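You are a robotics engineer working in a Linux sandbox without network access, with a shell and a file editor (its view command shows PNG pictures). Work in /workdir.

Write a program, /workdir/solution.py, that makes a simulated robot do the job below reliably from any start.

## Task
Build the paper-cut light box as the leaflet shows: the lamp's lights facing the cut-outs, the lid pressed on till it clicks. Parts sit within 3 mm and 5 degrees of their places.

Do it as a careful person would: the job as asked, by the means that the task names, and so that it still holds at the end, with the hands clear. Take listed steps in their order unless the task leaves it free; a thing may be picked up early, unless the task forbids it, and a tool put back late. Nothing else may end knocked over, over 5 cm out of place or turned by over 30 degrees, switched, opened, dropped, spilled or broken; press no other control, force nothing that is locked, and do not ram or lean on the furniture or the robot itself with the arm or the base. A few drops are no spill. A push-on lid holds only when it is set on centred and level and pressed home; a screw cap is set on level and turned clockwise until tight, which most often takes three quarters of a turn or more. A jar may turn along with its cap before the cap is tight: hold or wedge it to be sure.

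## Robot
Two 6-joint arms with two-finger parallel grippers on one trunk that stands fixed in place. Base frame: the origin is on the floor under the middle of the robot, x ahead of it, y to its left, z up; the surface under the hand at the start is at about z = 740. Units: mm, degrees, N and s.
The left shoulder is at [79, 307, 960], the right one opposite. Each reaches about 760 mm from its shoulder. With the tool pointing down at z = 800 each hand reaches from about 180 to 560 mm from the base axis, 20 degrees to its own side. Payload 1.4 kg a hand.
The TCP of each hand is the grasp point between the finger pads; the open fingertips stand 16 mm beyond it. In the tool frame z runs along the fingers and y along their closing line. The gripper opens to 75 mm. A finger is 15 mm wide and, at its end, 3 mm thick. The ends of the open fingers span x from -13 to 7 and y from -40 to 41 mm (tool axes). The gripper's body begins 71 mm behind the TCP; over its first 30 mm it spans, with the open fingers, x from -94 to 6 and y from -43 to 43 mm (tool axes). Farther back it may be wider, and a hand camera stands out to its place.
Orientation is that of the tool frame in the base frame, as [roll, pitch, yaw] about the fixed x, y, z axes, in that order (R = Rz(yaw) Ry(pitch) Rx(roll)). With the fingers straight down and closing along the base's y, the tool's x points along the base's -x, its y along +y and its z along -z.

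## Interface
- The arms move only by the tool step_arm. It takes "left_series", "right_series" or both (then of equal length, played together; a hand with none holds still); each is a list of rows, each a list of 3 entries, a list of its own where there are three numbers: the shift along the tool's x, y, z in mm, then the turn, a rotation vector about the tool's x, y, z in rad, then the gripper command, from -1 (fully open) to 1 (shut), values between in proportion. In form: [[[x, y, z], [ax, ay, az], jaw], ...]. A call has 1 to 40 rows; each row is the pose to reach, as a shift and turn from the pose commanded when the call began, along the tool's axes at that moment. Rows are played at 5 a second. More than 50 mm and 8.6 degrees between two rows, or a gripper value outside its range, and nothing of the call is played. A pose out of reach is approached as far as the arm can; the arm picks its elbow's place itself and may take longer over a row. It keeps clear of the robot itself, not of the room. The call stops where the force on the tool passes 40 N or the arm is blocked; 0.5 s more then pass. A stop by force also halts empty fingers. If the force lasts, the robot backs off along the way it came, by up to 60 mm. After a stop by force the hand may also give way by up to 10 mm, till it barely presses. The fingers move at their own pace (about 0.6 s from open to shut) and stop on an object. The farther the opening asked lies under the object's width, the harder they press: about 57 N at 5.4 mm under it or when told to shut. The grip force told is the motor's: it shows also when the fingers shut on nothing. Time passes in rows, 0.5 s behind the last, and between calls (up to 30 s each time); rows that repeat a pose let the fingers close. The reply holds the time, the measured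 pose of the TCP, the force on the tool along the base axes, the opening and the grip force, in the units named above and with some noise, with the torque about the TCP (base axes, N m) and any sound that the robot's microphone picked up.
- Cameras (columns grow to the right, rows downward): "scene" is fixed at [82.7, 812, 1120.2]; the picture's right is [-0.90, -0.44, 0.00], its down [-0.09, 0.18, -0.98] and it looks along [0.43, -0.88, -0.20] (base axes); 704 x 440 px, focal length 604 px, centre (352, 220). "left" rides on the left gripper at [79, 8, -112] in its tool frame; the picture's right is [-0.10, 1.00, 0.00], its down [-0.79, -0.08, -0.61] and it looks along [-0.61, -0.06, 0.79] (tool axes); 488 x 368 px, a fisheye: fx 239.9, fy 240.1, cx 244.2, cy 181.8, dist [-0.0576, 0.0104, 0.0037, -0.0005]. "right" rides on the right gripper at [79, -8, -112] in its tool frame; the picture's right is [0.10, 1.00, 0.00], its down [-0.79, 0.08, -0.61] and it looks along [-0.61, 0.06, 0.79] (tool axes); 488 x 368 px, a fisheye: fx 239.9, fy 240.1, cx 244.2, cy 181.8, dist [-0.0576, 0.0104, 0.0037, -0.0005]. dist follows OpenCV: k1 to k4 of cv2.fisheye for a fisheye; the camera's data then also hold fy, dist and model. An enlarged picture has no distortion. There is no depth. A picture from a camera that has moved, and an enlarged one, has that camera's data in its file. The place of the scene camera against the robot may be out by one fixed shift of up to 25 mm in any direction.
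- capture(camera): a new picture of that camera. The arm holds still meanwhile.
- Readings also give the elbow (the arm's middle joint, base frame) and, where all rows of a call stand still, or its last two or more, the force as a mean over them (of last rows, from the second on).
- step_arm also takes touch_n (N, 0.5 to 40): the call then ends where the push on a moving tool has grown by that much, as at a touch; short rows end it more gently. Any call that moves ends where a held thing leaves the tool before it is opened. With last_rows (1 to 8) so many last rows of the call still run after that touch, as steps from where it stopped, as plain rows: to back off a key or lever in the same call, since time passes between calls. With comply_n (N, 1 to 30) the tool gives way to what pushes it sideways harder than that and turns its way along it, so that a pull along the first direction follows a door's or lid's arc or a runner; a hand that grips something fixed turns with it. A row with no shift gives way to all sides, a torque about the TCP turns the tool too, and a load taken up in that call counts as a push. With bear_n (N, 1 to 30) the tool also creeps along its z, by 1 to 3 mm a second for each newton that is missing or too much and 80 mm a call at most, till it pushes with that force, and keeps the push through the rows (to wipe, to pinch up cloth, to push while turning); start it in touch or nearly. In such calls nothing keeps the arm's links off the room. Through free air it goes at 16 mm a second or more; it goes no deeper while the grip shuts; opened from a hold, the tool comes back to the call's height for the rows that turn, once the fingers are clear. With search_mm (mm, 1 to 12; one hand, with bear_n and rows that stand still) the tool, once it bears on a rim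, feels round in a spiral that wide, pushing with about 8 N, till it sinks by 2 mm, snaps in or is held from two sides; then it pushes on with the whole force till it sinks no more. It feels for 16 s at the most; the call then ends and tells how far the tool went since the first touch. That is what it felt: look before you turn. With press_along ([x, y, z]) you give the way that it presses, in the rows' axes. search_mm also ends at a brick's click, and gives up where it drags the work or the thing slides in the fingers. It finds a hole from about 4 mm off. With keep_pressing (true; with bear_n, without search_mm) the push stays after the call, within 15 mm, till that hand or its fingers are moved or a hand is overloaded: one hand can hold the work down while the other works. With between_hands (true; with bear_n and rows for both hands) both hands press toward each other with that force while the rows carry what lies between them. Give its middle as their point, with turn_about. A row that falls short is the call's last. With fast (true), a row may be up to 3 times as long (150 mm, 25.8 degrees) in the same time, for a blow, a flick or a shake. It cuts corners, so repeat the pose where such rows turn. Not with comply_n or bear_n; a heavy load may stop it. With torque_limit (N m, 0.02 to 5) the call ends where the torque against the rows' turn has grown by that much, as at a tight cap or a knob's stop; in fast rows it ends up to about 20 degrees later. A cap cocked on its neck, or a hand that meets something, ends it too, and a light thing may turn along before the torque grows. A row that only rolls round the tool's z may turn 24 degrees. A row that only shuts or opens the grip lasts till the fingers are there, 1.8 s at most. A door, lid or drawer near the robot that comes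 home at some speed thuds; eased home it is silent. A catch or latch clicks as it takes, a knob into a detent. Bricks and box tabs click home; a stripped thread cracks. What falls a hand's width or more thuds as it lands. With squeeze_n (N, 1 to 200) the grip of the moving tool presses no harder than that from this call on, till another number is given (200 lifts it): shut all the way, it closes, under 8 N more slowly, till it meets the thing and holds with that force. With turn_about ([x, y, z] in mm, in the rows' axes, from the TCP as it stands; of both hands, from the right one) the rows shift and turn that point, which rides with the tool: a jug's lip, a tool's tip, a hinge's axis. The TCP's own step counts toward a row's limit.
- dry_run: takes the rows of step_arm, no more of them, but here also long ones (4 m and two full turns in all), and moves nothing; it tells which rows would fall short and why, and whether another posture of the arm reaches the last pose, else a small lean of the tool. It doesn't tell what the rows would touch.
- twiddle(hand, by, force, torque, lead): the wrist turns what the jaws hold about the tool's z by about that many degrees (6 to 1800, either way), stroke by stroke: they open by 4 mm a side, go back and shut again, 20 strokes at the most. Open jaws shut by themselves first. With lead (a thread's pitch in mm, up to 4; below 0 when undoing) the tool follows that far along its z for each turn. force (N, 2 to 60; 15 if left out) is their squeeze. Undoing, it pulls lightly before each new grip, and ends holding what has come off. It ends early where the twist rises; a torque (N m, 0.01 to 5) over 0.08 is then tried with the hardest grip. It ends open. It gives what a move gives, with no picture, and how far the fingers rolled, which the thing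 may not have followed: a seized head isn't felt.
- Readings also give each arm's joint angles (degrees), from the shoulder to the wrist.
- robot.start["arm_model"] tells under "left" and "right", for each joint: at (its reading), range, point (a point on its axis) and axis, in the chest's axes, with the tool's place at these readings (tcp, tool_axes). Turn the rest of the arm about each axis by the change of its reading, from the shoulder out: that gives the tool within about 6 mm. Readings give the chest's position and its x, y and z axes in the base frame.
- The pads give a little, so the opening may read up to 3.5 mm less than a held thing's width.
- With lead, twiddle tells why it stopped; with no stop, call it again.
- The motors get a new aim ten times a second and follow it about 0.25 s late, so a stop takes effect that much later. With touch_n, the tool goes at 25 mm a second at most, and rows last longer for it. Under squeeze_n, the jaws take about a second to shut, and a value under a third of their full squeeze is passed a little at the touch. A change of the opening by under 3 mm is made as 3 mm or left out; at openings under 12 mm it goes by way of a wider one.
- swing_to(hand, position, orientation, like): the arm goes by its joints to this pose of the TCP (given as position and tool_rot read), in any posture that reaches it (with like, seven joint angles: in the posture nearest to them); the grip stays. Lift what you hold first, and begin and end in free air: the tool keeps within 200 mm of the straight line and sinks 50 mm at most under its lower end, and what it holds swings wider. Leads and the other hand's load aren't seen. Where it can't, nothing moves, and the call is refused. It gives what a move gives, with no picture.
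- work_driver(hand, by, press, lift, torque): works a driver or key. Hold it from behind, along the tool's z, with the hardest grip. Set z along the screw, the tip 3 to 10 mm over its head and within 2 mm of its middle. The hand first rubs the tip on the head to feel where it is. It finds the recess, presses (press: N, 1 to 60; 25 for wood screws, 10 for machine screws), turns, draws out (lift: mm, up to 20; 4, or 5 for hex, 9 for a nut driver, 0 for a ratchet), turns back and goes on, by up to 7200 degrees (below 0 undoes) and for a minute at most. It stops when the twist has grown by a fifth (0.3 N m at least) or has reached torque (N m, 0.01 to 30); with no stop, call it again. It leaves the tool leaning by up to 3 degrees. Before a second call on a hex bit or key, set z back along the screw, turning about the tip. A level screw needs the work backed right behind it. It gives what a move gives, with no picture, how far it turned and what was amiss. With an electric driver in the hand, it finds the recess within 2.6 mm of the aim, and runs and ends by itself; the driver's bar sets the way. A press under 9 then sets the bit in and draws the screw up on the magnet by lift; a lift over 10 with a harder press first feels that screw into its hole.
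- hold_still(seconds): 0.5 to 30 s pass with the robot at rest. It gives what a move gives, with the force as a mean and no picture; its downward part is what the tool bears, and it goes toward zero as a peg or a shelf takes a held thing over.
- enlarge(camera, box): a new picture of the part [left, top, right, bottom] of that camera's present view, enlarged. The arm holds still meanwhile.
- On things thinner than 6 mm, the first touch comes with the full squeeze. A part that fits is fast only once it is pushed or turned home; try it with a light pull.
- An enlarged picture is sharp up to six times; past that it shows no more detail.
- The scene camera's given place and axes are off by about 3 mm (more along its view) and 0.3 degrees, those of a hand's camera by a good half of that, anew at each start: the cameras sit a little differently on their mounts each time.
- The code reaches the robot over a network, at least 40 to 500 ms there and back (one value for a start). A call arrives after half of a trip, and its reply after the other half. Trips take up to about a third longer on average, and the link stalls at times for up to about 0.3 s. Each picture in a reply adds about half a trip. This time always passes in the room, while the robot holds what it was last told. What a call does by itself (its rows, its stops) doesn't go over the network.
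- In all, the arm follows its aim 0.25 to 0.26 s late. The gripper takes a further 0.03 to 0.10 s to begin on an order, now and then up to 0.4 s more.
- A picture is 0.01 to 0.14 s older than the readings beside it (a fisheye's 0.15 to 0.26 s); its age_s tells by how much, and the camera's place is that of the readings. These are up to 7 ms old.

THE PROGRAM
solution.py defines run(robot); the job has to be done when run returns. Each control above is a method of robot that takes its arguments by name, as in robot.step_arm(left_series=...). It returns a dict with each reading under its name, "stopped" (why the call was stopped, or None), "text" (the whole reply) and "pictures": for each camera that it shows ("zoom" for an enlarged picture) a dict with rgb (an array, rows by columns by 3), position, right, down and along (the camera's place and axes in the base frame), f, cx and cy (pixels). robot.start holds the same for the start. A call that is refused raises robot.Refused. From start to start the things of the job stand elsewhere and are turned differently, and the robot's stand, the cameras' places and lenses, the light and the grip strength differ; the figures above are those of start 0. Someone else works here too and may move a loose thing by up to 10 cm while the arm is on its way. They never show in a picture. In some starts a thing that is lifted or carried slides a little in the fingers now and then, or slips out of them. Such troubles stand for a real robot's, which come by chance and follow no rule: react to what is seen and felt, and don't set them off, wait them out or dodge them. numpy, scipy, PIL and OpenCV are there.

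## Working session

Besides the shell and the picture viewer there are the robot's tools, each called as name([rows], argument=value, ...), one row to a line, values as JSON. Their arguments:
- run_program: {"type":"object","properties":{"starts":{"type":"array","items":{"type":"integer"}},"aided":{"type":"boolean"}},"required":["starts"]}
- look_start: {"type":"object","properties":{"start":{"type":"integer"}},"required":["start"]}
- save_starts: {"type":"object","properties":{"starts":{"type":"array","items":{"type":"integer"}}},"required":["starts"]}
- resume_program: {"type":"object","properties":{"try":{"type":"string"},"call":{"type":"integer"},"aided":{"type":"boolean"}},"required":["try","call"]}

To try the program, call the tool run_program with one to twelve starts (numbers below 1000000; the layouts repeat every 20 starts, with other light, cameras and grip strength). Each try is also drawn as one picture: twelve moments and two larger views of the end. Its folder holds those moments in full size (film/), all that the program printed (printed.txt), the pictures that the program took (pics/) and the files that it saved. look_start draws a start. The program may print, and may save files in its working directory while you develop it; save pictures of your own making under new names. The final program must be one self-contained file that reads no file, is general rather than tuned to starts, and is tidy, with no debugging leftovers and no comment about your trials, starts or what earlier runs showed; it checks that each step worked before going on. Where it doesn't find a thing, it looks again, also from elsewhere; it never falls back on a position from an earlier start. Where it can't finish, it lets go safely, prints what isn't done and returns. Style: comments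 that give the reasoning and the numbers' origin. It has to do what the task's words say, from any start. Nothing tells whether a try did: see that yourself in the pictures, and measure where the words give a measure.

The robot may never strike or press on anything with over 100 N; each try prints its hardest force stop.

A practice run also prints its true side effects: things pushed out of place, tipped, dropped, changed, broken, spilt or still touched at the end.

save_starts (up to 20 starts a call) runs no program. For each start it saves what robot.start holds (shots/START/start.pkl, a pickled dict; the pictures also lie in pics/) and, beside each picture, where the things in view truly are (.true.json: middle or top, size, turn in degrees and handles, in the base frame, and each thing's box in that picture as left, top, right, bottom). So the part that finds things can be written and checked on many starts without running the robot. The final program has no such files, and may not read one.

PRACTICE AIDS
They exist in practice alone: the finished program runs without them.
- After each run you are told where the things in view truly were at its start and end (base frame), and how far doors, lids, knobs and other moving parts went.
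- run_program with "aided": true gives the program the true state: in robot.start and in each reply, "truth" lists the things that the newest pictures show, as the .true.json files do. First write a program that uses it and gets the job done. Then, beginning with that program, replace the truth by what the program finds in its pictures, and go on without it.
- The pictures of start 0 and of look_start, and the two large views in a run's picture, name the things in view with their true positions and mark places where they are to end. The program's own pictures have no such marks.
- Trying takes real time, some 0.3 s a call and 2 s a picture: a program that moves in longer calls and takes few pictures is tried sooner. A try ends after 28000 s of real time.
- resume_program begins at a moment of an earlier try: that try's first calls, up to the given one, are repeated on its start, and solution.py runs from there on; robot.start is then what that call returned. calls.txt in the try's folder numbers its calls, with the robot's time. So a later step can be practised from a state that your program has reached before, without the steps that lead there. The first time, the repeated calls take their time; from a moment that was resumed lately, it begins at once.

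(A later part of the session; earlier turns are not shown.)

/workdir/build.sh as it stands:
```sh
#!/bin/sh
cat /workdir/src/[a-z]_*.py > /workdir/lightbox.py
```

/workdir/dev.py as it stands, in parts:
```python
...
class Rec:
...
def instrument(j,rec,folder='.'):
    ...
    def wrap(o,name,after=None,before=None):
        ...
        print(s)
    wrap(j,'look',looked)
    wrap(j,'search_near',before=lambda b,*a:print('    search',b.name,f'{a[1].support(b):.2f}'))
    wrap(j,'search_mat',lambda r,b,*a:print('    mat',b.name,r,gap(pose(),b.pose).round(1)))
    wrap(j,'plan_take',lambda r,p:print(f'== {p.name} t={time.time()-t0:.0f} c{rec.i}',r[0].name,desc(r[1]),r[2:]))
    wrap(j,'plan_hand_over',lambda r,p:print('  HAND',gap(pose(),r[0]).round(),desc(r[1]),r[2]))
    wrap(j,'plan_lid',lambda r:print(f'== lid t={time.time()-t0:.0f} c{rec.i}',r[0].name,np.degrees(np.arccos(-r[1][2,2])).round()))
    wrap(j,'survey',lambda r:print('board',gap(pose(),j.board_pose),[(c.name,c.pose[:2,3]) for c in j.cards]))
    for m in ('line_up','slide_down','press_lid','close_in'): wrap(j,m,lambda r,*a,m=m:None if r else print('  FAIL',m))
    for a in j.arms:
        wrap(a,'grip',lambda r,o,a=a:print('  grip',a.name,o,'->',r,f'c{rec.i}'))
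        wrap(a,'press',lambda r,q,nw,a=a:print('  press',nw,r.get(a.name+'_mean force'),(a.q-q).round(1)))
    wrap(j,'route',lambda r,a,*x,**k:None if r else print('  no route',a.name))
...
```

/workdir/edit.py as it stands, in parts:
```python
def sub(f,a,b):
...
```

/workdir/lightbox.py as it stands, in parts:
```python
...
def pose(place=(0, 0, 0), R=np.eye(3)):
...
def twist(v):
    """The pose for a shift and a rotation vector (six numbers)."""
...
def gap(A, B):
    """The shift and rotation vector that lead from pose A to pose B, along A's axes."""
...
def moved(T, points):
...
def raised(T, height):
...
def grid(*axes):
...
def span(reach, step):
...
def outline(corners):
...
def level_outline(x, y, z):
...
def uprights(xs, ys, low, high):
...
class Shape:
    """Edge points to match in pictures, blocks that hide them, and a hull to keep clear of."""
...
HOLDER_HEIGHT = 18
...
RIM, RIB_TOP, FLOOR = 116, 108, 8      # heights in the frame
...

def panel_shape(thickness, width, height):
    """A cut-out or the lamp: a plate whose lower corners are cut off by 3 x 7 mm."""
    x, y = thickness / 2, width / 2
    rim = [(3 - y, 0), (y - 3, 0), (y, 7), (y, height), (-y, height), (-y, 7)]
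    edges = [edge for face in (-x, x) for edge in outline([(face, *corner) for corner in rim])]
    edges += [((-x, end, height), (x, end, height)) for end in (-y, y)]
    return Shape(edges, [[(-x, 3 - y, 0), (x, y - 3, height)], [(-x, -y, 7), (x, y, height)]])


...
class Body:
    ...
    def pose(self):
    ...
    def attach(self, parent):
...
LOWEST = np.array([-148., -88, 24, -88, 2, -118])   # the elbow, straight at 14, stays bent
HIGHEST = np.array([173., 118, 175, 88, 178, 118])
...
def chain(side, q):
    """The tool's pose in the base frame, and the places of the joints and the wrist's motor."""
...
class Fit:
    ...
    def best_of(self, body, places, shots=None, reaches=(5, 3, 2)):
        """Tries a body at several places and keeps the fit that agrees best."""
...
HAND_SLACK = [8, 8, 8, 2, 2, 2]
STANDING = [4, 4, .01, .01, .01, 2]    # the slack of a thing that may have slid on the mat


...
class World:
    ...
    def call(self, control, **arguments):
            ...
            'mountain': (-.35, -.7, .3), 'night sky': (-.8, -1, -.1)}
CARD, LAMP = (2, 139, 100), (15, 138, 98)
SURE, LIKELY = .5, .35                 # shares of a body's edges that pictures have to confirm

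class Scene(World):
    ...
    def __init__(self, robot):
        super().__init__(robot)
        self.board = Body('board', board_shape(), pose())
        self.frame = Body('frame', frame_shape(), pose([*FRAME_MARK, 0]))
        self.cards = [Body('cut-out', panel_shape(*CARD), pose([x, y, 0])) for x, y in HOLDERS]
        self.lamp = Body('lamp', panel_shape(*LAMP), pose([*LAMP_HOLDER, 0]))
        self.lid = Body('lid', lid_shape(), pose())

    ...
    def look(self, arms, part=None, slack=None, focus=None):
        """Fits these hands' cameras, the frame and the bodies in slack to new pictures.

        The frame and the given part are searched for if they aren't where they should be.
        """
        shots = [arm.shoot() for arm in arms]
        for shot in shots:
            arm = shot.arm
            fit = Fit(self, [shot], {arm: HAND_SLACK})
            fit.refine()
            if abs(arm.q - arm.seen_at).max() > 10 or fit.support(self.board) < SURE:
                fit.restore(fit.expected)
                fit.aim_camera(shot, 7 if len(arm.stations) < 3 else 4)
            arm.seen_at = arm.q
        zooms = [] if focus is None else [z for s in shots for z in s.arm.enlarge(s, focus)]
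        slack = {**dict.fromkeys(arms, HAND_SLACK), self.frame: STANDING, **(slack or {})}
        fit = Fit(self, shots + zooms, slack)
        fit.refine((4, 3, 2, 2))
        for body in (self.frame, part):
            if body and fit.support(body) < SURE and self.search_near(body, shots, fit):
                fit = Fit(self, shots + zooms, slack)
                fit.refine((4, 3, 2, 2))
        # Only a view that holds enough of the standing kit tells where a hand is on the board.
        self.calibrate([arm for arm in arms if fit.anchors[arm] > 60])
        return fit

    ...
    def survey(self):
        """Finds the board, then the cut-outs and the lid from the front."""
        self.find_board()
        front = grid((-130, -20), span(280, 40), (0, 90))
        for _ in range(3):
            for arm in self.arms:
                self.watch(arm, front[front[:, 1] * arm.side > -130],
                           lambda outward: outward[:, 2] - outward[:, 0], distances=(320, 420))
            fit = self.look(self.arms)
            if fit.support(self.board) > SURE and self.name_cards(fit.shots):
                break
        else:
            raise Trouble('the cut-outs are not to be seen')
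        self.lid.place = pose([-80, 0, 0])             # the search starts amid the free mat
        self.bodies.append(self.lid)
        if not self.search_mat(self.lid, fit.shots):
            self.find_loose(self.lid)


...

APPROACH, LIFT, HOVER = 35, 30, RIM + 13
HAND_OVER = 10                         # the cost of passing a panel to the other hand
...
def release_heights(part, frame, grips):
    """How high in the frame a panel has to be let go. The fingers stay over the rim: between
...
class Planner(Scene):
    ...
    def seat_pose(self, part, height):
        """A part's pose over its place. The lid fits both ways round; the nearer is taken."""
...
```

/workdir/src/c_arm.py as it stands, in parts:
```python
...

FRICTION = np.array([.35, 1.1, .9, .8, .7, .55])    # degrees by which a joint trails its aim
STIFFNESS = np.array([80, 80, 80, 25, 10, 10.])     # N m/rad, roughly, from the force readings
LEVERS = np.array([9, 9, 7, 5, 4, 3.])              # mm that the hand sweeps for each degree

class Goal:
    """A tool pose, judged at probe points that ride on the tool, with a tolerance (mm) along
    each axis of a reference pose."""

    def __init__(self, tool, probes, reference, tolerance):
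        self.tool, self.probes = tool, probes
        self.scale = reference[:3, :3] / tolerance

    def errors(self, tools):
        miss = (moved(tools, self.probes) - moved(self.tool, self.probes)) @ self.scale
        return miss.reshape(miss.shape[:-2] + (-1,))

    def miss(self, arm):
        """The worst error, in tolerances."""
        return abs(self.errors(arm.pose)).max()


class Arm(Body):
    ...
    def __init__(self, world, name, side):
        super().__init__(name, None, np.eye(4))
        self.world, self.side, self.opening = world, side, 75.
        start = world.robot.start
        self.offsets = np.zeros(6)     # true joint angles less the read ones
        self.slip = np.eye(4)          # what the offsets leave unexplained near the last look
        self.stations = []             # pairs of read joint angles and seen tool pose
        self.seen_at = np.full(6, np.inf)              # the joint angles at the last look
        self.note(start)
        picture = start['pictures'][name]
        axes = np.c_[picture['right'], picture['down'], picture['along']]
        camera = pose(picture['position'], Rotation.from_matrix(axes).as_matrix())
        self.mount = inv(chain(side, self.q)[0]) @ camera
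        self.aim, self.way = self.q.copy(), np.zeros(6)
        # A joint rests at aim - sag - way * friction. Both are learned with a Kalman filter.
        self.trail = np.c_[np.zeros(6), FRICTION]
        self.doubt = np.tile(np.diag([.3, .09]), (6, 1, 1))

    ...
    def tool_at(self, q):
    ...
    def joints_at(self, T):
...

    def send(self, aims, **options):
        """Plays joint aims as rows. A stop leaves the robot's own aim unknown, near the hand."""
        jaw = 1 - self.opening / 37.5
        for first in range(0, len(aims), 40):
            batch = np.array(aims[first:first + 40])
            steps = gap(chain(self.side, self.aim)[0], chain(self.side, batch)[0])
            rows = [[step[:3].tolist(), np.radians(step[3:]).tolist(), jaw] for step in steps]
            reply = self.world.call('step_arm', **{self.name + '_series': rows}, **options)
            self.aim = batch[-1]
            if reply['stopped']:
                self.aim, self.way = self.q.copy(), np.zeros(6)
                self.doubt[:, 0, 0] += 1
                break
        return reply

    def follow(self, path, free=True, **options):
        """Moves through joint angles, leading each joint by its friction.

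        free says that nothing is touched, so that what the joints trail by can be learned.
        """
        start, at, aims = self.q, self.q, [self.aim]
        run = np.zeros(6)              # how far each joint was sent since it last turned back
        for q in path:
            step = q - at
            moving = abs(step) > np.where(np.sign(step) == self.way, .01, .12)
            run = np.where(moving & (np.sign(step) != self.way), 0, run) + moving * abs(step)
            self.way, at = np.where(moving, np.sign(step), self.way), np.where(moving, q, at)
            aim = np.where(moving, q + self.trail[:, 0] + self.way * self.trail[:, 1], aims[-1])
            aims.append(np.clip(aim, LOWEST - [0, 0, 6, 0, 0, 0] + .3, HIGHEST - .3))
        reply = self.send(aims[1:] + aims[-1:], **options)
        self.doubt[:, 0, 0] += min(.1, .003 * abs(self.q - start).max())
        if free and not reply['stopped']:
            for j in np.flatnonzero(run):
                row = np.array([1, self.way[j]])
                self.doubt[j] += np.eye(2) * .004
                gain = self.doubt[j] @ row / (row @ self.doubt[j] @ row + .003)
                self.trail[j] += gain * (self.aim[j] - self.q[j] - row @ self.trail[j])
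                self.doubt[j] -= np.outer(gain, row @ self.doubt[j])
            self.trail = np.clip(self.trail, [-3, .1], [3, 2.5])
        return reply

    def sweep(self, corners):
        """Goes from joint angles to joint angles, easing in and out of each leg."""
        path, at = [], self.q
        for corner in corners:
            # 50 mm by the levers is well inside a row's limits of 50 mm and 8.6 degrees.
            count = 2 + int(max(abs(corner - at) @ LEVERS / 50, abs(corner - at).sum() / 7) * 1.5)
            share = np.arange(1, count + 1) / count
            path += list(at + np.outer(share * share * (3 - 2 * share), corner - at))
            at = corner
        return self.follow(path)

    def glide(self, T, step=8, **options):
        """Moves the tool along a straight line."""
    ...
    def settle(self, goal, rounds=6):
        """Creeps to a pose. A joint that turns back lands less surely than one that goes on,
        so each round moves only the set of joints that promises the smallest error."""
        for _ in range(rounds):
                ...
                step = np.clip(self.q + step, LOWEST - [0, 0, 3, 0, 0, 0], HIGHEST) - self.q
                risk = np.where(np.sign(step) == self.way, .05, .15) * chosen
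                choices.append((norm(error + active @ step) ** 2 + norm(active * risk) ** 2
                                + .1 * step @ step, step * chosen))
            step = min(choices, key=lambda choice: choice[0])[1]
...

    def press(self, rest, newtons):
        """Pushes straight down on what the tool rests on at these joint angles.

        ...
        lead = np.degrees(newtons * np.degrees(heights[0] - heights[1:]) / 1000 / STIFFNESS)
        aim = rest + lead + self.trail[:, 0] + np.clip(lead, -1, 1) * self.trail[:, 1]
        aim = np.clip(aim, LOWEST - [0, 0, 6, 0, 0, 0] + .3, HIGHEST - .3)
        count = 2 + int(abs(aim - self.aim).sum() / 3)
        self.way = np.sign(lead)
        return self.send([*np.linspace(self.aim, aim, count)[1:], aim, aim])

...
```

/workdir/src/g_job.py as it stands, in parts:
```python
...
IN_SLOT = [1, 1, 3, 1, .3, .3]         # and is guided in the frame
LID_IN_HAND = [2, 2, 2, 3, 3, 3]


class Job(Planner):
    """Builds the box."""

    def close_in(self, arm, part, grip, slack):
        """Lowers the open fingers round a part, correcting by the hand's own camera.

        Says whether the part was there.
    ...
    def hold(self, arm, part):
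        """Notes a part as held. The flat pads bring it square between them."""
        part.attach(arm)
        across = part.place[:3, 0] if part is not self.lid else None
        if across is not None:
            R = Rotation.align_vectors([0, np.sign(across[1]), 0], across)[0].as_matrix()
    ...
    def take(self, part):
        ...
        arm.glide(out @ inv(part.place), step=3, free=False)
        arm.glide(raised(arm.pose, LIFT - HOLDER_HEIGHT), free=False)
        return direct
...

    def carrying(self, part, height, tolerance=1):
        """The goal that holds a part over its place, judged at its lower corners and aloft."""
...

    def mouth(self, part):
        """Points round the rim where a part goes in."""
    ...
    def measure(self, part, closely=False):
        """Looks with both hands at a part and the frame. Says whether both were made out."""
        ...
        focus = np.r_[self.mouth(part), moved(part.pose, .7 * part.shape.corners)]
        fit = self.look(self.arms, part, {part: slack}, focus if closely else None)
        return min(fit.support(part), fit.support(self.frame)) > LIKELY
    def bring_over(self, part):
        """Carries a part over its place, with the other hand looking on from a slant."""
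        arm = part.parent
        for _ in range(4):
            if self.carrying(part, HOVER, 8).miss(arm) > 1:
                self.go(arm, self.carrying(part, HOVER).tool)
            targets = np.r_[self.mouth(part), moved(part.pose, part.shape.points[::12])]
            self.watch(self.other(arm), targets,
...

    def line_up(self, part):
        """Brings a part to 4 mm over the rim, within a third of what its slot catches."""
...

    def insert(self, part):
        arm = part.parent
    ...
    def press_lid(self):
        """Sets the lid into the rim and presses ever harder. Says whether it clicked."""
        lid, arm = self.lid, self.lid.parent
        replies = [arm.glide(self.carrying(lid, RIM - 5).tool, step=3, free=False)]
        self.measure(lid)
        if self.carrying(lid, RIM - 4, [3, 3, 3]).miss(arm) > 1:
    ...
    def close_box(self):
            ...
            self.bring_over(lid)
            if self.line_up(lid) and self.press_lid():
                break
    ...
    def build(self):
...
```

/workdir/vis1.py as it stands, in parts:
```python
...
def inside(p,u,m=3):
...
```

```bash
cd /workdir && cp -r src src_old2 && cat edit.py && python3 - <<'EOF'
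from edit import sub
import re
s=open('src/c_arm.py').read()
a=s.index('    def send(self'); b=s.index('    def sweep(self')
s=s[:a]+'''    def send(self, aims, **options):
        """Plays joint aims as rows. A stop leaves the robot's own aim unknown, near the hand."""
        rows = [self.aim]
        for aim in aims:               # a row may go 50 mm and 8.6 degrees
            step = gap(*chain(self.side, [rows[-1], aim])[0])
            count = 1 + int(max(norm(step[:3]) / 45, norm(step[3:]) / 7.8))
            rows += list(np.linspace(rows[-1], aim, count + 1)[1:])
        for first in range(1, len(rows), 40):
            batch = rows[first:first + 40]
            series = [[step[:3].tolist(), np.radians(step[3:]).tolist(), 1 - self.opening / 37.5]
                      for step in gap(chain(self.side, self.aim)[0], chain(self.side, batch)[0])]
            reply = self.world.call('step_arm', **{self.name + '_series': series}, **options)
            self.aim = batch[-1]
            if reply['stopped']:
                self.aim = self.q
                self.doubt[:, 0, 0] += .5
                break
        return reply

    def follow(self, path, free=True, **options):
        """Moves through joint angles, leading each joint by its friction. The last row takes
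        the lead off again, because a joint that is left under strain creeps and jumps.

        free says that nothing is touched, so that what the joints trail by can be learned.
        """
        start, at, way, aims = self.q, self.q, np.zeros(6), []
        sag, friction = self.trail.T
        for q in path:
            moving = abs(q - at) > np.where(np.sign(q - at) == way, .01, .1)
            way, at = np.where(moving, np.sign(q - at), way), np.where(moving, q, at)
            aims.append(allowed(at + sag + way * friction))
        reply = self.send(aims + aims[-1:] * 2 + [allowed(at + sag)], **options)
        # Both change with the posture, the sag more so.
        self.doubt += np.diag([.002, .0006]) * (.5 + min(abs(self.q - start).max(), 40))
        if free and not reply['stopped']:
            for j in np.flatnonzero(way):
                row = np.array([1, way[j]])
                gain = self.doubt[j] @ row / (row @ self.doubt[j] @ row + SCATTER[j] ** 2)
                self.trail[j] += gain * (aims[-1][j] - self.q[j] - row @ self.trail[j])
                self.doubt[j] -= np.outer(gain, row @ self.doubt[j])
            self.trail[:, 1] = np.clip(self.trail[:, 1], .5 * FRICTION, 1.8 * FRICTION)
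        return reply

'''+s[b:]
open('src/c_arm.py','w').write(s)
sub('c','''FRICTION = np.array([.35, 1.1, .9, .8, .7, .55])    # degrees by which a joint trails its aim
''','''FRICTION = np.array([.38, 1.3, .85, .9, .9, .65])   # degrees by which a joint trails its aim,
SCATTER = np.array([.08, .2, .3, .24, .14, .13])    # and how that varies from move to move
''')
sub('c','''class Goal:''','''def allowed(aim):
    """A joint aim that the robot can take: within the ranges, and short of a straight elbow."""
    return np.clip(aim, LOWEST - [0, 0, 6, 0, 0, 0] + .3, HIGHEST - .3)


class Goal:''')
sub('c','''        self.aim, self.way = self.q.copy(), np.zeros(6)
        # A joint rests''','''        self.aim = self.q
        # A joint rests''')
sub('c','np.tile(np.diag([.3, .09]), (6, 1, 1))','np.tile(np.diag([.1, .04]), (6, 1, 1))')
sub('c','''        """Creeps to a pose. A joint that turns back lands less surely than one that goes on,
        so each round moves only the set of joints that promises the smallest error."""''','''        """Creeps to a pose. Each joint that moves adds its scatter while the others stick fast,
        so each round moves only the set of joints that promises the smallest error."""''')
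sub('c','''                risk = np.where(np.sign(step) == self.way, .05, .15) * chosen
                choices.append((norm(error + active @ step) ** 2 + norm(active * risk) ** 2
                                + .1 * step @ step, step * chosen))''','''                step *= abs(step) > .1
                choices.append((norm(error + active @ step) ** 2 + norm(active * SCATTER) ** 2 / 2
                                + .1 * step @ step + 1000 * (not step.any()), step))''')
sub('c','''        aim = rest + lead + self.trail[:, 0] + np.clip(lead, -1, 1) * self.trail[:, 1]
        aim = np.clip(aim, LOWEST - [0, 0, 6, 0, 0, 0] + .3, HIGHEST - .3)
        count = 2 + int(abs(aim - self.aim).sum() / 3)
        self.way = np.sign(lead)
''','''        aim = allowed(rest + lead + self.trail[:, 0] + np.clip(lead, -1, 1) * self.trail[:, 1])
        count = 2 + int(abs(aim - self.aim).sum() / 3)
''')
sub('c','''    def press(self, rest''','''    def descent(self, q, point):
        """The joints' change that lowers a point on the tool by 1 mm, with the shoulder alone."""
        heights = moved(self.tool_at(q + np.outer([0, 1], [0, 1, 0, 0, 0, 0])), [point])[:, 0, 2]
        return np.array([0, 1, 0, 0, 0, 0]) / (heights[0] - heights[1])

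    def press(self, rest''')
sub('a','''def panel_shape(thickness, width, height):
    """A cut-out or the lamp: a plate whose lower corners are cut off by 3 x 7 mm."""
    x, y = thickness / 2, width / 2
    rim = [(3 - y, 0), (y - 3, 0), (y, 7), (y, height), (-y, height), (-y, 7)]
    edges = [edge for face in (-x, x) for edge in outline([(face, *corner) for corner in rim])]
    edges += [((-x, end, height), (x, end, height)) for end in (-y, y)]
    return Shape(edges, [[(-x, 3 - y, 0), (x, y - 3, height)], [(-x, -y, 7), (x, y, height)]])
''','''def card_shape():
    """A cut-out: a plate whose lower corners are cut off by 3 x 7 mm."""
    rim = [(-66.5, 0), (66.5, 0), (69.5, 7), (69.5, 100), (-69.5, 100), (-69.5, 7)]
    edges = [edge for x in (-1, 1) for edge in outline([(x, *corner) for corner in rim])]
    return Shape(edges, [[(-1, -66.5, 0), (1, 66.5, 100)], [(-1, -69.5, 7), (1, 69.5, 100)]])


def lamp_shape():
    edges = level_outline(7.5, 69, 0) + level_outline(7.5, 69, 98)
    return Shape(edges + uprights((-7.5, 7.5), (-69, 69), 0, 98), [[(-7.5, -69, 0), (7.5, 69, 98)]])
''')
sub('e','CARD, LAMP = (2, 139, 100), (15, 138, 98)\n','')
sub('e','panel_shape(*CARD)','card_shape()'); sub('e','panel_shape(*LAMP)','lamp_shape()')
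sub('d','''STANDING = [4, 4, .01, .01, .01, 2]    # the slack of a thing that may have slid on the mat
''','''STANDING = [4, 4, .01, .01, .01, 2]    # the slacks of a thing on the mat: seen from afar,
NUDGED = [1.5, 1.5, .01, .01, .01, .7]             # touched since it was seen closely,
AT_REST = [.2, .2, .01, .01, .01, .1]              # and left alone
''')
sub('e','self.frame: STANDING, **(slack','self.frame: AT_REST, **(slack')
sub('e','''        # Only a view that holds''','''        if zooms:                      # rows of like edges allow false fits: start anew nearby
            for arm in arms:
                about = pose(focus.mean(0))
                places = about @ twist(self.random.normal(size=(3, 6))) @ inv(about) @ arm.place
                fit.best_of(arm, [arm.place, *places], reaches=(8, 6, 4, 3, 2, 2))
        # Only a view that holds''')
sub('e','fit = self.look(self.arms)\n','fit = self.look(self.arms, slack={self.frame: NUDGED})\n')
sub('f','35, 30, RIM + 13','35, 30, RIM + 18')
sub('g','''        part.attach(arm)
        across''','''        part.attach(arm)
        arm.doubt[1:4, 0, 0] += .1     # its weight adds to the sag
        across''')
sub('g','arm.glide(raised(arm.pose, LIFT - HOLDER_HEIGHT), free=False)','arm.glide(raised(arm.pose, LIFT - HOLDER_HEIGHT))')
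sub('g','{part: slack}, focus if','{part: slack, self.frame: NUDGED}, focus if')
s=open('src/g_job.py').read()
a=s.index('    def carrying(self'); b=s.index('    def mouth(self')
s=s[:a]+'''    def carrying(self, part, height, tolerance=1, tool=None):
        """The goal that holds a part over its place, judged at its lower corners and aloft."""
        marks = np.r_[part.shape.corners[::2], [.5 * part.shape.hull[1] * [0, 0, 1]]]
        tool = self.seat_pose(part, height) @ inv(part.place) if tool is None else tool
        return Goal(tool, moved(part.place, marks), self.frame.pose, tolerance)

'''+s[b:]
a=s.index('    def line_up(self'); b=s.index('    def insert(self')
s=s[:a]+'''    def poised(self, part, start, gate, forward):
        """The goal from which the shoulder alone lowers a part exactly through a gate's height."""
        arm = part.parent
        q = arm.joints_at(pose([-forward, 0, 0]) @ self.carrying(part, gate).tool)
        tool = arm.tool_at(q - (start - gate) * arm.descent(q, part.place[:3, 3]))
        return self.carrying(part, start, [.8, .6 if part is self.lamp else 1, 2], tool)

    def line_up(self, part, *way):
        """Corrects a part's place till a new look finds it within a third of what is caught."""
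        arm = part.parent
        if self.poised(part, *way).miss(arm) > 4:
            arm.glide(self.poised(part, *way).tool, step=4)
        for leniency in (1.2, 1.3, 1.5, 1.7, 1.9, 2.2):
            arm.settle(self.poised(part, *way), 8)
            if self.measure(part, closely=True) and self.poised(part, *way).miss(arm) < leniency:
                return True
        return False

    def dip(self, part, gate, end):
        """Lowers a part by the shoulder alone, which hardly scatters sideways and pushes with
        a few newtons only. Says whether the part's underside got through the gate."""
        arm = part.parent
        for _ in range(3):
            above = part.pose[2, 3] - end
            if above > 1.2:
                step = above * arm.descent(arm.q, part.place[:3, 3])
                arm.follow(arm.q + np.outer([.25, .5, .75, 1], step), free=False)
        return moved(part.pose, part.shape.corners[::2])[:, 2].max() < max(gate - 1, end + 2.5)

    def enter(self, part):
        """Takes a part through its gates. Says whether it got through all."""
        gates = LID_GATES if part is self.lid else LAMP_GATES if part is self.lamp else CARD_GATES
        return all(self.line_up(part, start, gate, forward) and self.dip(part, gate, end)
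                   for start, gate, forward, end in gates)

    def slide_down(self, part):
        """Lowers a panel in its slot in stages. Says whether it went on, and not astray."""
        arm = part.parent
        release = release_heights(part, self.frame, inv(part.place)[None])[0]
        for height in sorted({max(75, release), release}, reverse=True):
            arm.glide(self.carrying(part, height).tool, step=4, free=False)
            if not self.measure(part) or self.carrying(part, height, [5, 6, 8]).miss(arm) > 1:
                return False
        return True

'''+s[b:]
open('src/g_job.py','w').write(s)
sub('g','''        for _ in range(4):
            self.bring_over(part)
            if self.line_up(part) and self.slide_down(part):''','''        for _ in range(7):
            self.bring_over(part)
            if self.enter(part) and self.slide_down(part):''')
sub('g','if self.line_up(lid) and self.press_lid():','if self.enter(lid) and self.press_lid():')
sub('g','''        replies = [arm.glide(self.carrying(lid, RIM - 5).tool, step=3, free=False)]
        self.measure(lid)''','''        replies = []
        self.measure(lid)''')
sub('g','''LID_IN_HAND = [2, 2, 2, 3, 3, 3]
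''','''LID_IN_HAND = [2, 2, 2, 3, 3, 3]

# A gate is where a part's underside has to be in line: the height to start from, the gate's own,
# how far to keep toward the window there, and the height to end at. The lamp has only 1 mm of
# play to the back wall, so it passes the rim farther forward and is lined up again inside.
CARD_GATES = [(RIM + 5, RIB_TOP - 3, 0, RIB_TOP - 7)]
LAMP_GATES = [(RIM + 5, RIM, 1.2, RIM - 4.5), (RIM - 4, RIB_TOP - 1, 0, RIB_TOP - 7)]
LID_GATES = [(RIM + 5, RIM - 1, 0, RIM - 4.5)]
''')
sub('g','''            targets = np.r_[self.mouth(part), moved(part.pose, part.shape.points[::12])]''','''            targets = np.r_[self.mouth(part), moved(part.pose, part.shape.points[::12]),
                            moved(self.frame.pose, grid((-49, 49), span(78, 39), [RIM + 1]))]''')
s=open('dev.py').read()
s=s.replace("('line_up','slide_down','press_lid','close_in')","('line_up','dip','slide_down','press_lid','close_in')")
s=s.replace("    for a in j.arms:\n        wrap(a,'grip'","""    wrap(j,'dip',lambda r,p,*a:print('  dip',gap(j.seat_pose(p,0),p.pose).round(1),f'c{rec.i}'))
    for a in j.arms:
        c0=[0]
        wrap(a,'settle',lambda r,g,*x,a=a,c0=c0:print(f'    settle {c0[1]:.1f}->{g.miss(a):.1f} in {rec.i-c0[0]}',a.trail.T.round(1).tolist() if g.miss(a)>1 else ''),before=lambda g,*x,a=a,c0=c0:c0.__setitem__(slice(None),[rec.i,g.miss(a)]))
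        wrap(a,'grip'""")
open('dev.py','w').write(s)
EOF
./build.sh; cat > solution.py <<'EOF'
import sys; sys.path.insert(0,'/workdir')
from dev import *
import traceback
def run(robot):
    r=Rec(robot); j=Job(r); t=time.time(); instrument(j,r)
    try: j.build()
    except Exception: print(traceback.format_exc())
    pickle.dump(r.log,open('log.pkl','wb')); print('time',time.time()-t,'calls',r.i)
EOF
cp solution.py wrapper.py; cat t8.py; time python3 t8.py 470 | cut -c1-200
```

```text
def sub(f,a,b):
    f='/workdir/src/'+[n for n in __import__('os').listdir('/workdir/src') if n.startswith(f+'_')][0]
    s=open(f).read(); assert s.count(a)==1,(f,a,s.count(a)); open(f,'w').write(s.replace(a,b))
from dev import *
lay=sorted({(470,-75),(420,-25),(420,75),(520,75),(470,75),(370,-25),(520,25),(370,75),(420,25),(370,25),(320,-25),(420,125),(520,-75),(470,25),(370,-75)})
lay=[l for l in lay if l[0]>=int(sys.argv[1])]
def desc(G): return f'th {np.degrees(np.arctan2(G[1,2],-G[2,2])):4.0f} cam {"top" if G[2,0]>0 else "low"} tcp {G[1:3,3].round()}'
for b in lay:
    j=Job(Replay('runs/008_start0/log.pkl')); j.bodies=[j.board,j.frame,j.lamp,*j.cards,j.lid]; j.lid.place=pose([-100,0,0])
    j.board_pose=pose([*b,748]); t=time.time(); print(b)
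    for p,n in zip(j.cards+[j.lamp],list(CUT_OUTS)+['lamp']):
        try:
            arm,G,tilt,direct=j.plan_take(p)
            print(f'   {n:10s} {arm.name:5s} {desc(G)} tilt {tilt}',arm.joints_at(p.pose@swivelled(G,turn(1,-tilt))).round(),end=' ')
            for _ in range(3):
                if direct: break
                p.parent=arm; p.place=inv(G)
                place,G2,direct=j.plan_hand_over(p); a2=j.other(arm)
                print('\n        HAND at',gap(pose(),place).round(),arm.joints_at(place@G).round(),a2.name,desc(G2),a2.joints_at(place@G2).round(),end=' ')
                arm,G=a2,G2
            print('drop',release_heights(p,j.frame,G[None])[0].round()-8,arm.joints_at(j.seat_pose(p,HOVER)@G).round())
        except Trouble as e: print('  ',n,e)
        p.parent=None; p.place=j.seat_pose(p,FLOOR); p.attach(j.frame)
    arm,G=j.plan_lid(); print('   lid',arm.name,np.degrees(np.arccos(-G[2,2])).round(),arm.joints_at(j.seat_pose(j.lid,HOVER)@G).round(),'t',time.time()-t)
(470, -75)
   snowman    right th   36 cam top tcp [  1. 104.] tilt 0 [-17.  52.  72.  68.  56.  69.] drop 24.0 [ 12.  38.  66.  67.  55. 105.]
   fir tree   left  th  -68 cam low tcp [-15.  97.] tilt 0 [  5.  24. 125.  19.  23. -77.] drop 26.0 [ 29.  45.  63.  21.  36. -34.]
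   village    right th   36 cam top tcp [  1. 104.] tilt 0 [-23.  33. 107.  55.  57.  63.] drop 24.0 [ 11.  46.  53.  73.  55. 104.]
   mountain   left  th  -72 cam low tcp [-15.  96.] tilt 0 [  2.  64.  54.  54.  18. -83.] drop 28.0 [ 27.  50.  58.  18.  32. -31.]
   night sky  left  th  -72 cam low tcp [-5. 96.] tilt 0 [  1.  43.  95.  38.  18. -85.] drop 28.0 [ 26.  52.  53.  22.  31. -33.]
   lamp       right th   64 cam low tcp [46. 91.] tilt 15 [ -10.   66.   48.   71.   25. -112.] drop 34.0 [ 16.  56.  39.  57.  30. -58.]
   lid right 20.0 [  36.   53.   48.   74.  109. -105.] t 5.368289232254028
(470, 25)
   snowman    right th   68 cam low tcp [ 5. 97.] tilt 0 [  -4.   49.   81.   60.   22. -101.] drop 26.0 [ 24.  36.  77.  22.  32. -40.]
   fir tree   left  th  -40 cam top tcp [ 30. 103.] tilt 0 [-21.  34. 109.  54.  53.  64.] drop 24.0 [ 13.  41.  63.  65.  51. 107.]
   village    right th   68 cam low tcp [ 5. 97.] tilt 0 [  -6.   30.  116.   48.   23. -105.] drop 26.0 [ 23.  42.  66.  28.  31. -42.]
   mountain   left  th  -60 cam low tcp [-46.  94.] tilt 3 [ -3.  64.  48.  70.  30. -96.] drop 30.0 [ 23.  50.  47.  49.  37. -50.]
   night sky  left  th  -48 cam top tcp [ 32. 102.] tilt 0 [-18.  55.  76.  68.  45.  64.] drop 30.0 [ 10.  52.  49.  68.  43. 105.]
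   lamp       right th   72 cam low tcp [35. 89.] tilt 6 [ -1.  68.  48.  61.  18. -94.] drop 34.0 [ 23.  56.  47.  26.  29. -36.]
   lid left 25.0 [30. 52. 45. 58. 90.  0.] t 5.321687698364258
(470, 75)
   snowman    right th   68 cam low tcp [-5. 97.] tilt 0 [  1.  45.  88.  44.  22. -87.] drop 26.0 [ 28.  39.  72.  19.  35. -35.]
   fir tree   left  th  -36 cam top tcp [ -1. 104.] tilt 0 [-23.  33. 107.  55.  57.  63.] drop 24.0 [ 12.  41.  60.  70.  55. 104.]
   village    right th   68 cam low tcp [-5. 97.] tilt 0 [  1.  26. 122.  29.  22. -86.] drop 26.0 [ 27.  46.  61.  25.  34. -37.]
   mountain   left  th  -36 cam top tcp [-41. 104.] tilt 6 [-11.  65.  47.  70.  54.  77.] drop 26.0 [ 16.  53.  40.  76.  56. 109.]
   night sky  left  th  -40 cam top tcp [10. 98.] tilt 0 [-20.  53.  74.  68.  53.  65.] drop 28.0 [  9.  54.  41.  78.  51. 101.]
   lamp       right th   72 cam low tcp [ 5. 89.] tilt 3 [  1.  68.  48.  58.  18. -86.] drop 34.0 [ 25.  58.  43.  26.  31. -33.]
   lid left 20.0 [  36.   53.   48.   74.  109. -105.] t 5.21518611907959
(520, -75)
   snowman    right th   40 cam top tcp [-0. 98.] tilt 6 [-17.  63.  54.  70.  50.  68.] drop 34.0 [ 10.  53.  42.  76.  51. 103.]
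   fir tree   left  th  -72 cam low tcp [-5. 91.] tilt 0 [  2.  36. 109.  30.  18. -85.] drop 32.0 [ 25.  56.  46.  25.  31. -33.]
   village    right th   56 cam top tcp [-13.  95.] tilt 0 [-25.  57.  81.  74.  42.  50.] drop 54.0 [  6.  61.  38.  73.  34. 100.]
   mountain   left  th  -76 cam low tcp [ 6. 95.] tilt 18 [ -1.  70.  46.  48.  14. -93.] drop 28.0 [ 23.  62.  37.  23.  26. -30.]
   night sky  left  th  -80 cam low tcp [16. 99.] tilt 0 [  -3.   61.   65.   69.   10. -105.] drop 22.0 [ 21.  63.  39.  14.  23. -25.]
   lamp       right th    0 cam low tcp [-60. 100.] tilt 18 [ -2.  60.  47.  55.  89. -92.] 
        HAND at [-92.  88. 109.   7.  -8.   3.] [ 38.  32.  71.  67.  89. -55.] left th  -84 cam low tcp [66. 91.] [ 14.  12. 126. -12.  22. -42.] drop 30.0 [ 15.  62.  47.   3.  16. -21.]
   lid right 30.0 [24. 52. 46. 52. 92.  3.] t 5.925081729888916
(520, 25)
   snowman    right th   68 cam low tcp [15. 97.] tilt 0 [ -3.  59.  61.  66.  22. -97.] drop 26.0 [ 23.  50.  52.  34.  31. -42.]
   fir tree   right th   72 cam low tcp [35. 96.] tilt 0 [ 50.  70.  53. -10.  52. -15.] drop 28.0 [ 23.  54.  49.  26.  29. -36.]
   village    right th   72 cam low tcp [15. 91.] tilt 0 [  -5.   40.  102.   52.   19. -105.] drop 32.0 [ 21.  57.  45.  31.  27. -39.]
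   mountain   left  th  -36 cam low tcp [29. 99.] tilt 18 [ -5.  58.  53.  55.  53. -96.] 
        HAND at [-231.   33.  164.   -3.   -5.    4.] [ 35. -14. 115.  49.  63. -45.] right th   80 cam low tcp [-46.  94.] [ 36.  -7. 136. -14.  34. -24.] drop 28.0 [ 13.  52.  58.  17.  17. -36.]
   night sky  left  th  -40 cam top tcp [ 0. 98.] tilt 0 [-11.  59.  63.  67.  51.  76.] 
        HAND at [-76.  61. 167.  -3.  -7.   0.] [ 10.  17.  95.  52.  49. 104.] right th   88 cam low tcp [-46.  87.] [ 26.  23. 112. -34.  27. -16.] 
        HAND at [-100.  -12.  167.   -1.   -3.   -3.] [ 17.  14. 127. -43.  20. -10.] left th  -80 cam low tcp [ 6. 99.] [ 19.  14. 112.  -6.  19. -32.] drop 22.0 [ 12.  57.  48.  26.  15. -40.]
   lamp       right th   36 cam low tcp [-59.  97.] tilt 18 [ -2.  62.  45.  56.  53. -93.] 
        HAND at [-178.  -31.  123.   -1.   -2.   -0.] [ 33.   5. 104.  48.  62. -52.] left th  -84 cam low tcp [16. 96.] [ 25.   8. 141. -46.  25. -14.] drop 26.0 [ 10.  59.  49.  13.  12. -30.]
   lid left 35.0 [28. 52. 48. 45. 89. -2.] t 13.888457536697388
(520, 75)
   snowman    right th   72 cam low tcp [ 5. 96.] tilt 0 [  1.  57.  69.  51.  18. -86.] drop 28.0 [ 26.  52.  54.  21.  31. -33.]
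   fir tree   left  th  -52 cam top tcp [  3. 106.] tilt 0 [-23.  51.  86.  70.  44.  55.] drop 42.0 [  7.  56.  43.  72.  39. 102.]
   village    right th   76 cam low tcp [-16.  95.] tilt 0 [  -3.   40.  104.   46.   14. -100.] drop 28.0 [ 22.  56.  50.  18.  26. -31.]
   mountain   left  th   -8 cam low tcp [ 62. 102.] tilt 18 [ -5.  55.  55.  52.  81. -95.] 
        HAND at [-158.   44.  129.   -7.   -4.    2.] [ 21.   4. 102.  65.  78. -66.] right th   84 cam low tcp [-46.  93.] [ 38.  16. 119. -24.  38. -21.] drop 28.0 [ 18.  54.  62.  -7.  19. -18.]
   night sky  left  th  -36 cam top tcp [-1. 99.] tilt 3 [-16.  59.  60.  69.  55.  70.] 
        HAND at [-76.  11. 167.  -3.  -7.   0.] [ 11.  17.  93.  54.  53. 104.] right th   84 cam low tcp [-56.  88.] [ 26.  20. 110. -20.  28. -24.] 
        HAND at [-100.  -62.  167.   -1.   -3.   -3.] [ 16.  11. 124. -25.  21. -21.] left th  -80 cam low tcp [ 6. 99.] [ 19.  14. 112.  -6.  19. -32.] drop 22.0 [  7.  60.  39.  48.  12. -56.]
   lamp       right th   52 cam low tcp [-33.  94.] tilt 18 [  1.  64.  47.  49.  38. -88.] 
        HAND at [-178.  -81.  123.   -1.   -2.   -0.] [ 30.   2. 115.  29.  48. -48.] left th  -84 cam low tcp [16. 96.] [ 25.   8. 141. -46.  25. -14.] drop 26.0 [  5.  64.  36.  41.   8. -50.]
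   lid left 30.0 [24. 52. 46. 52. 92.  3.] t 12.046755313873291
real	0m48.377s
user	0m47.464s
sys	0m1.068s
```

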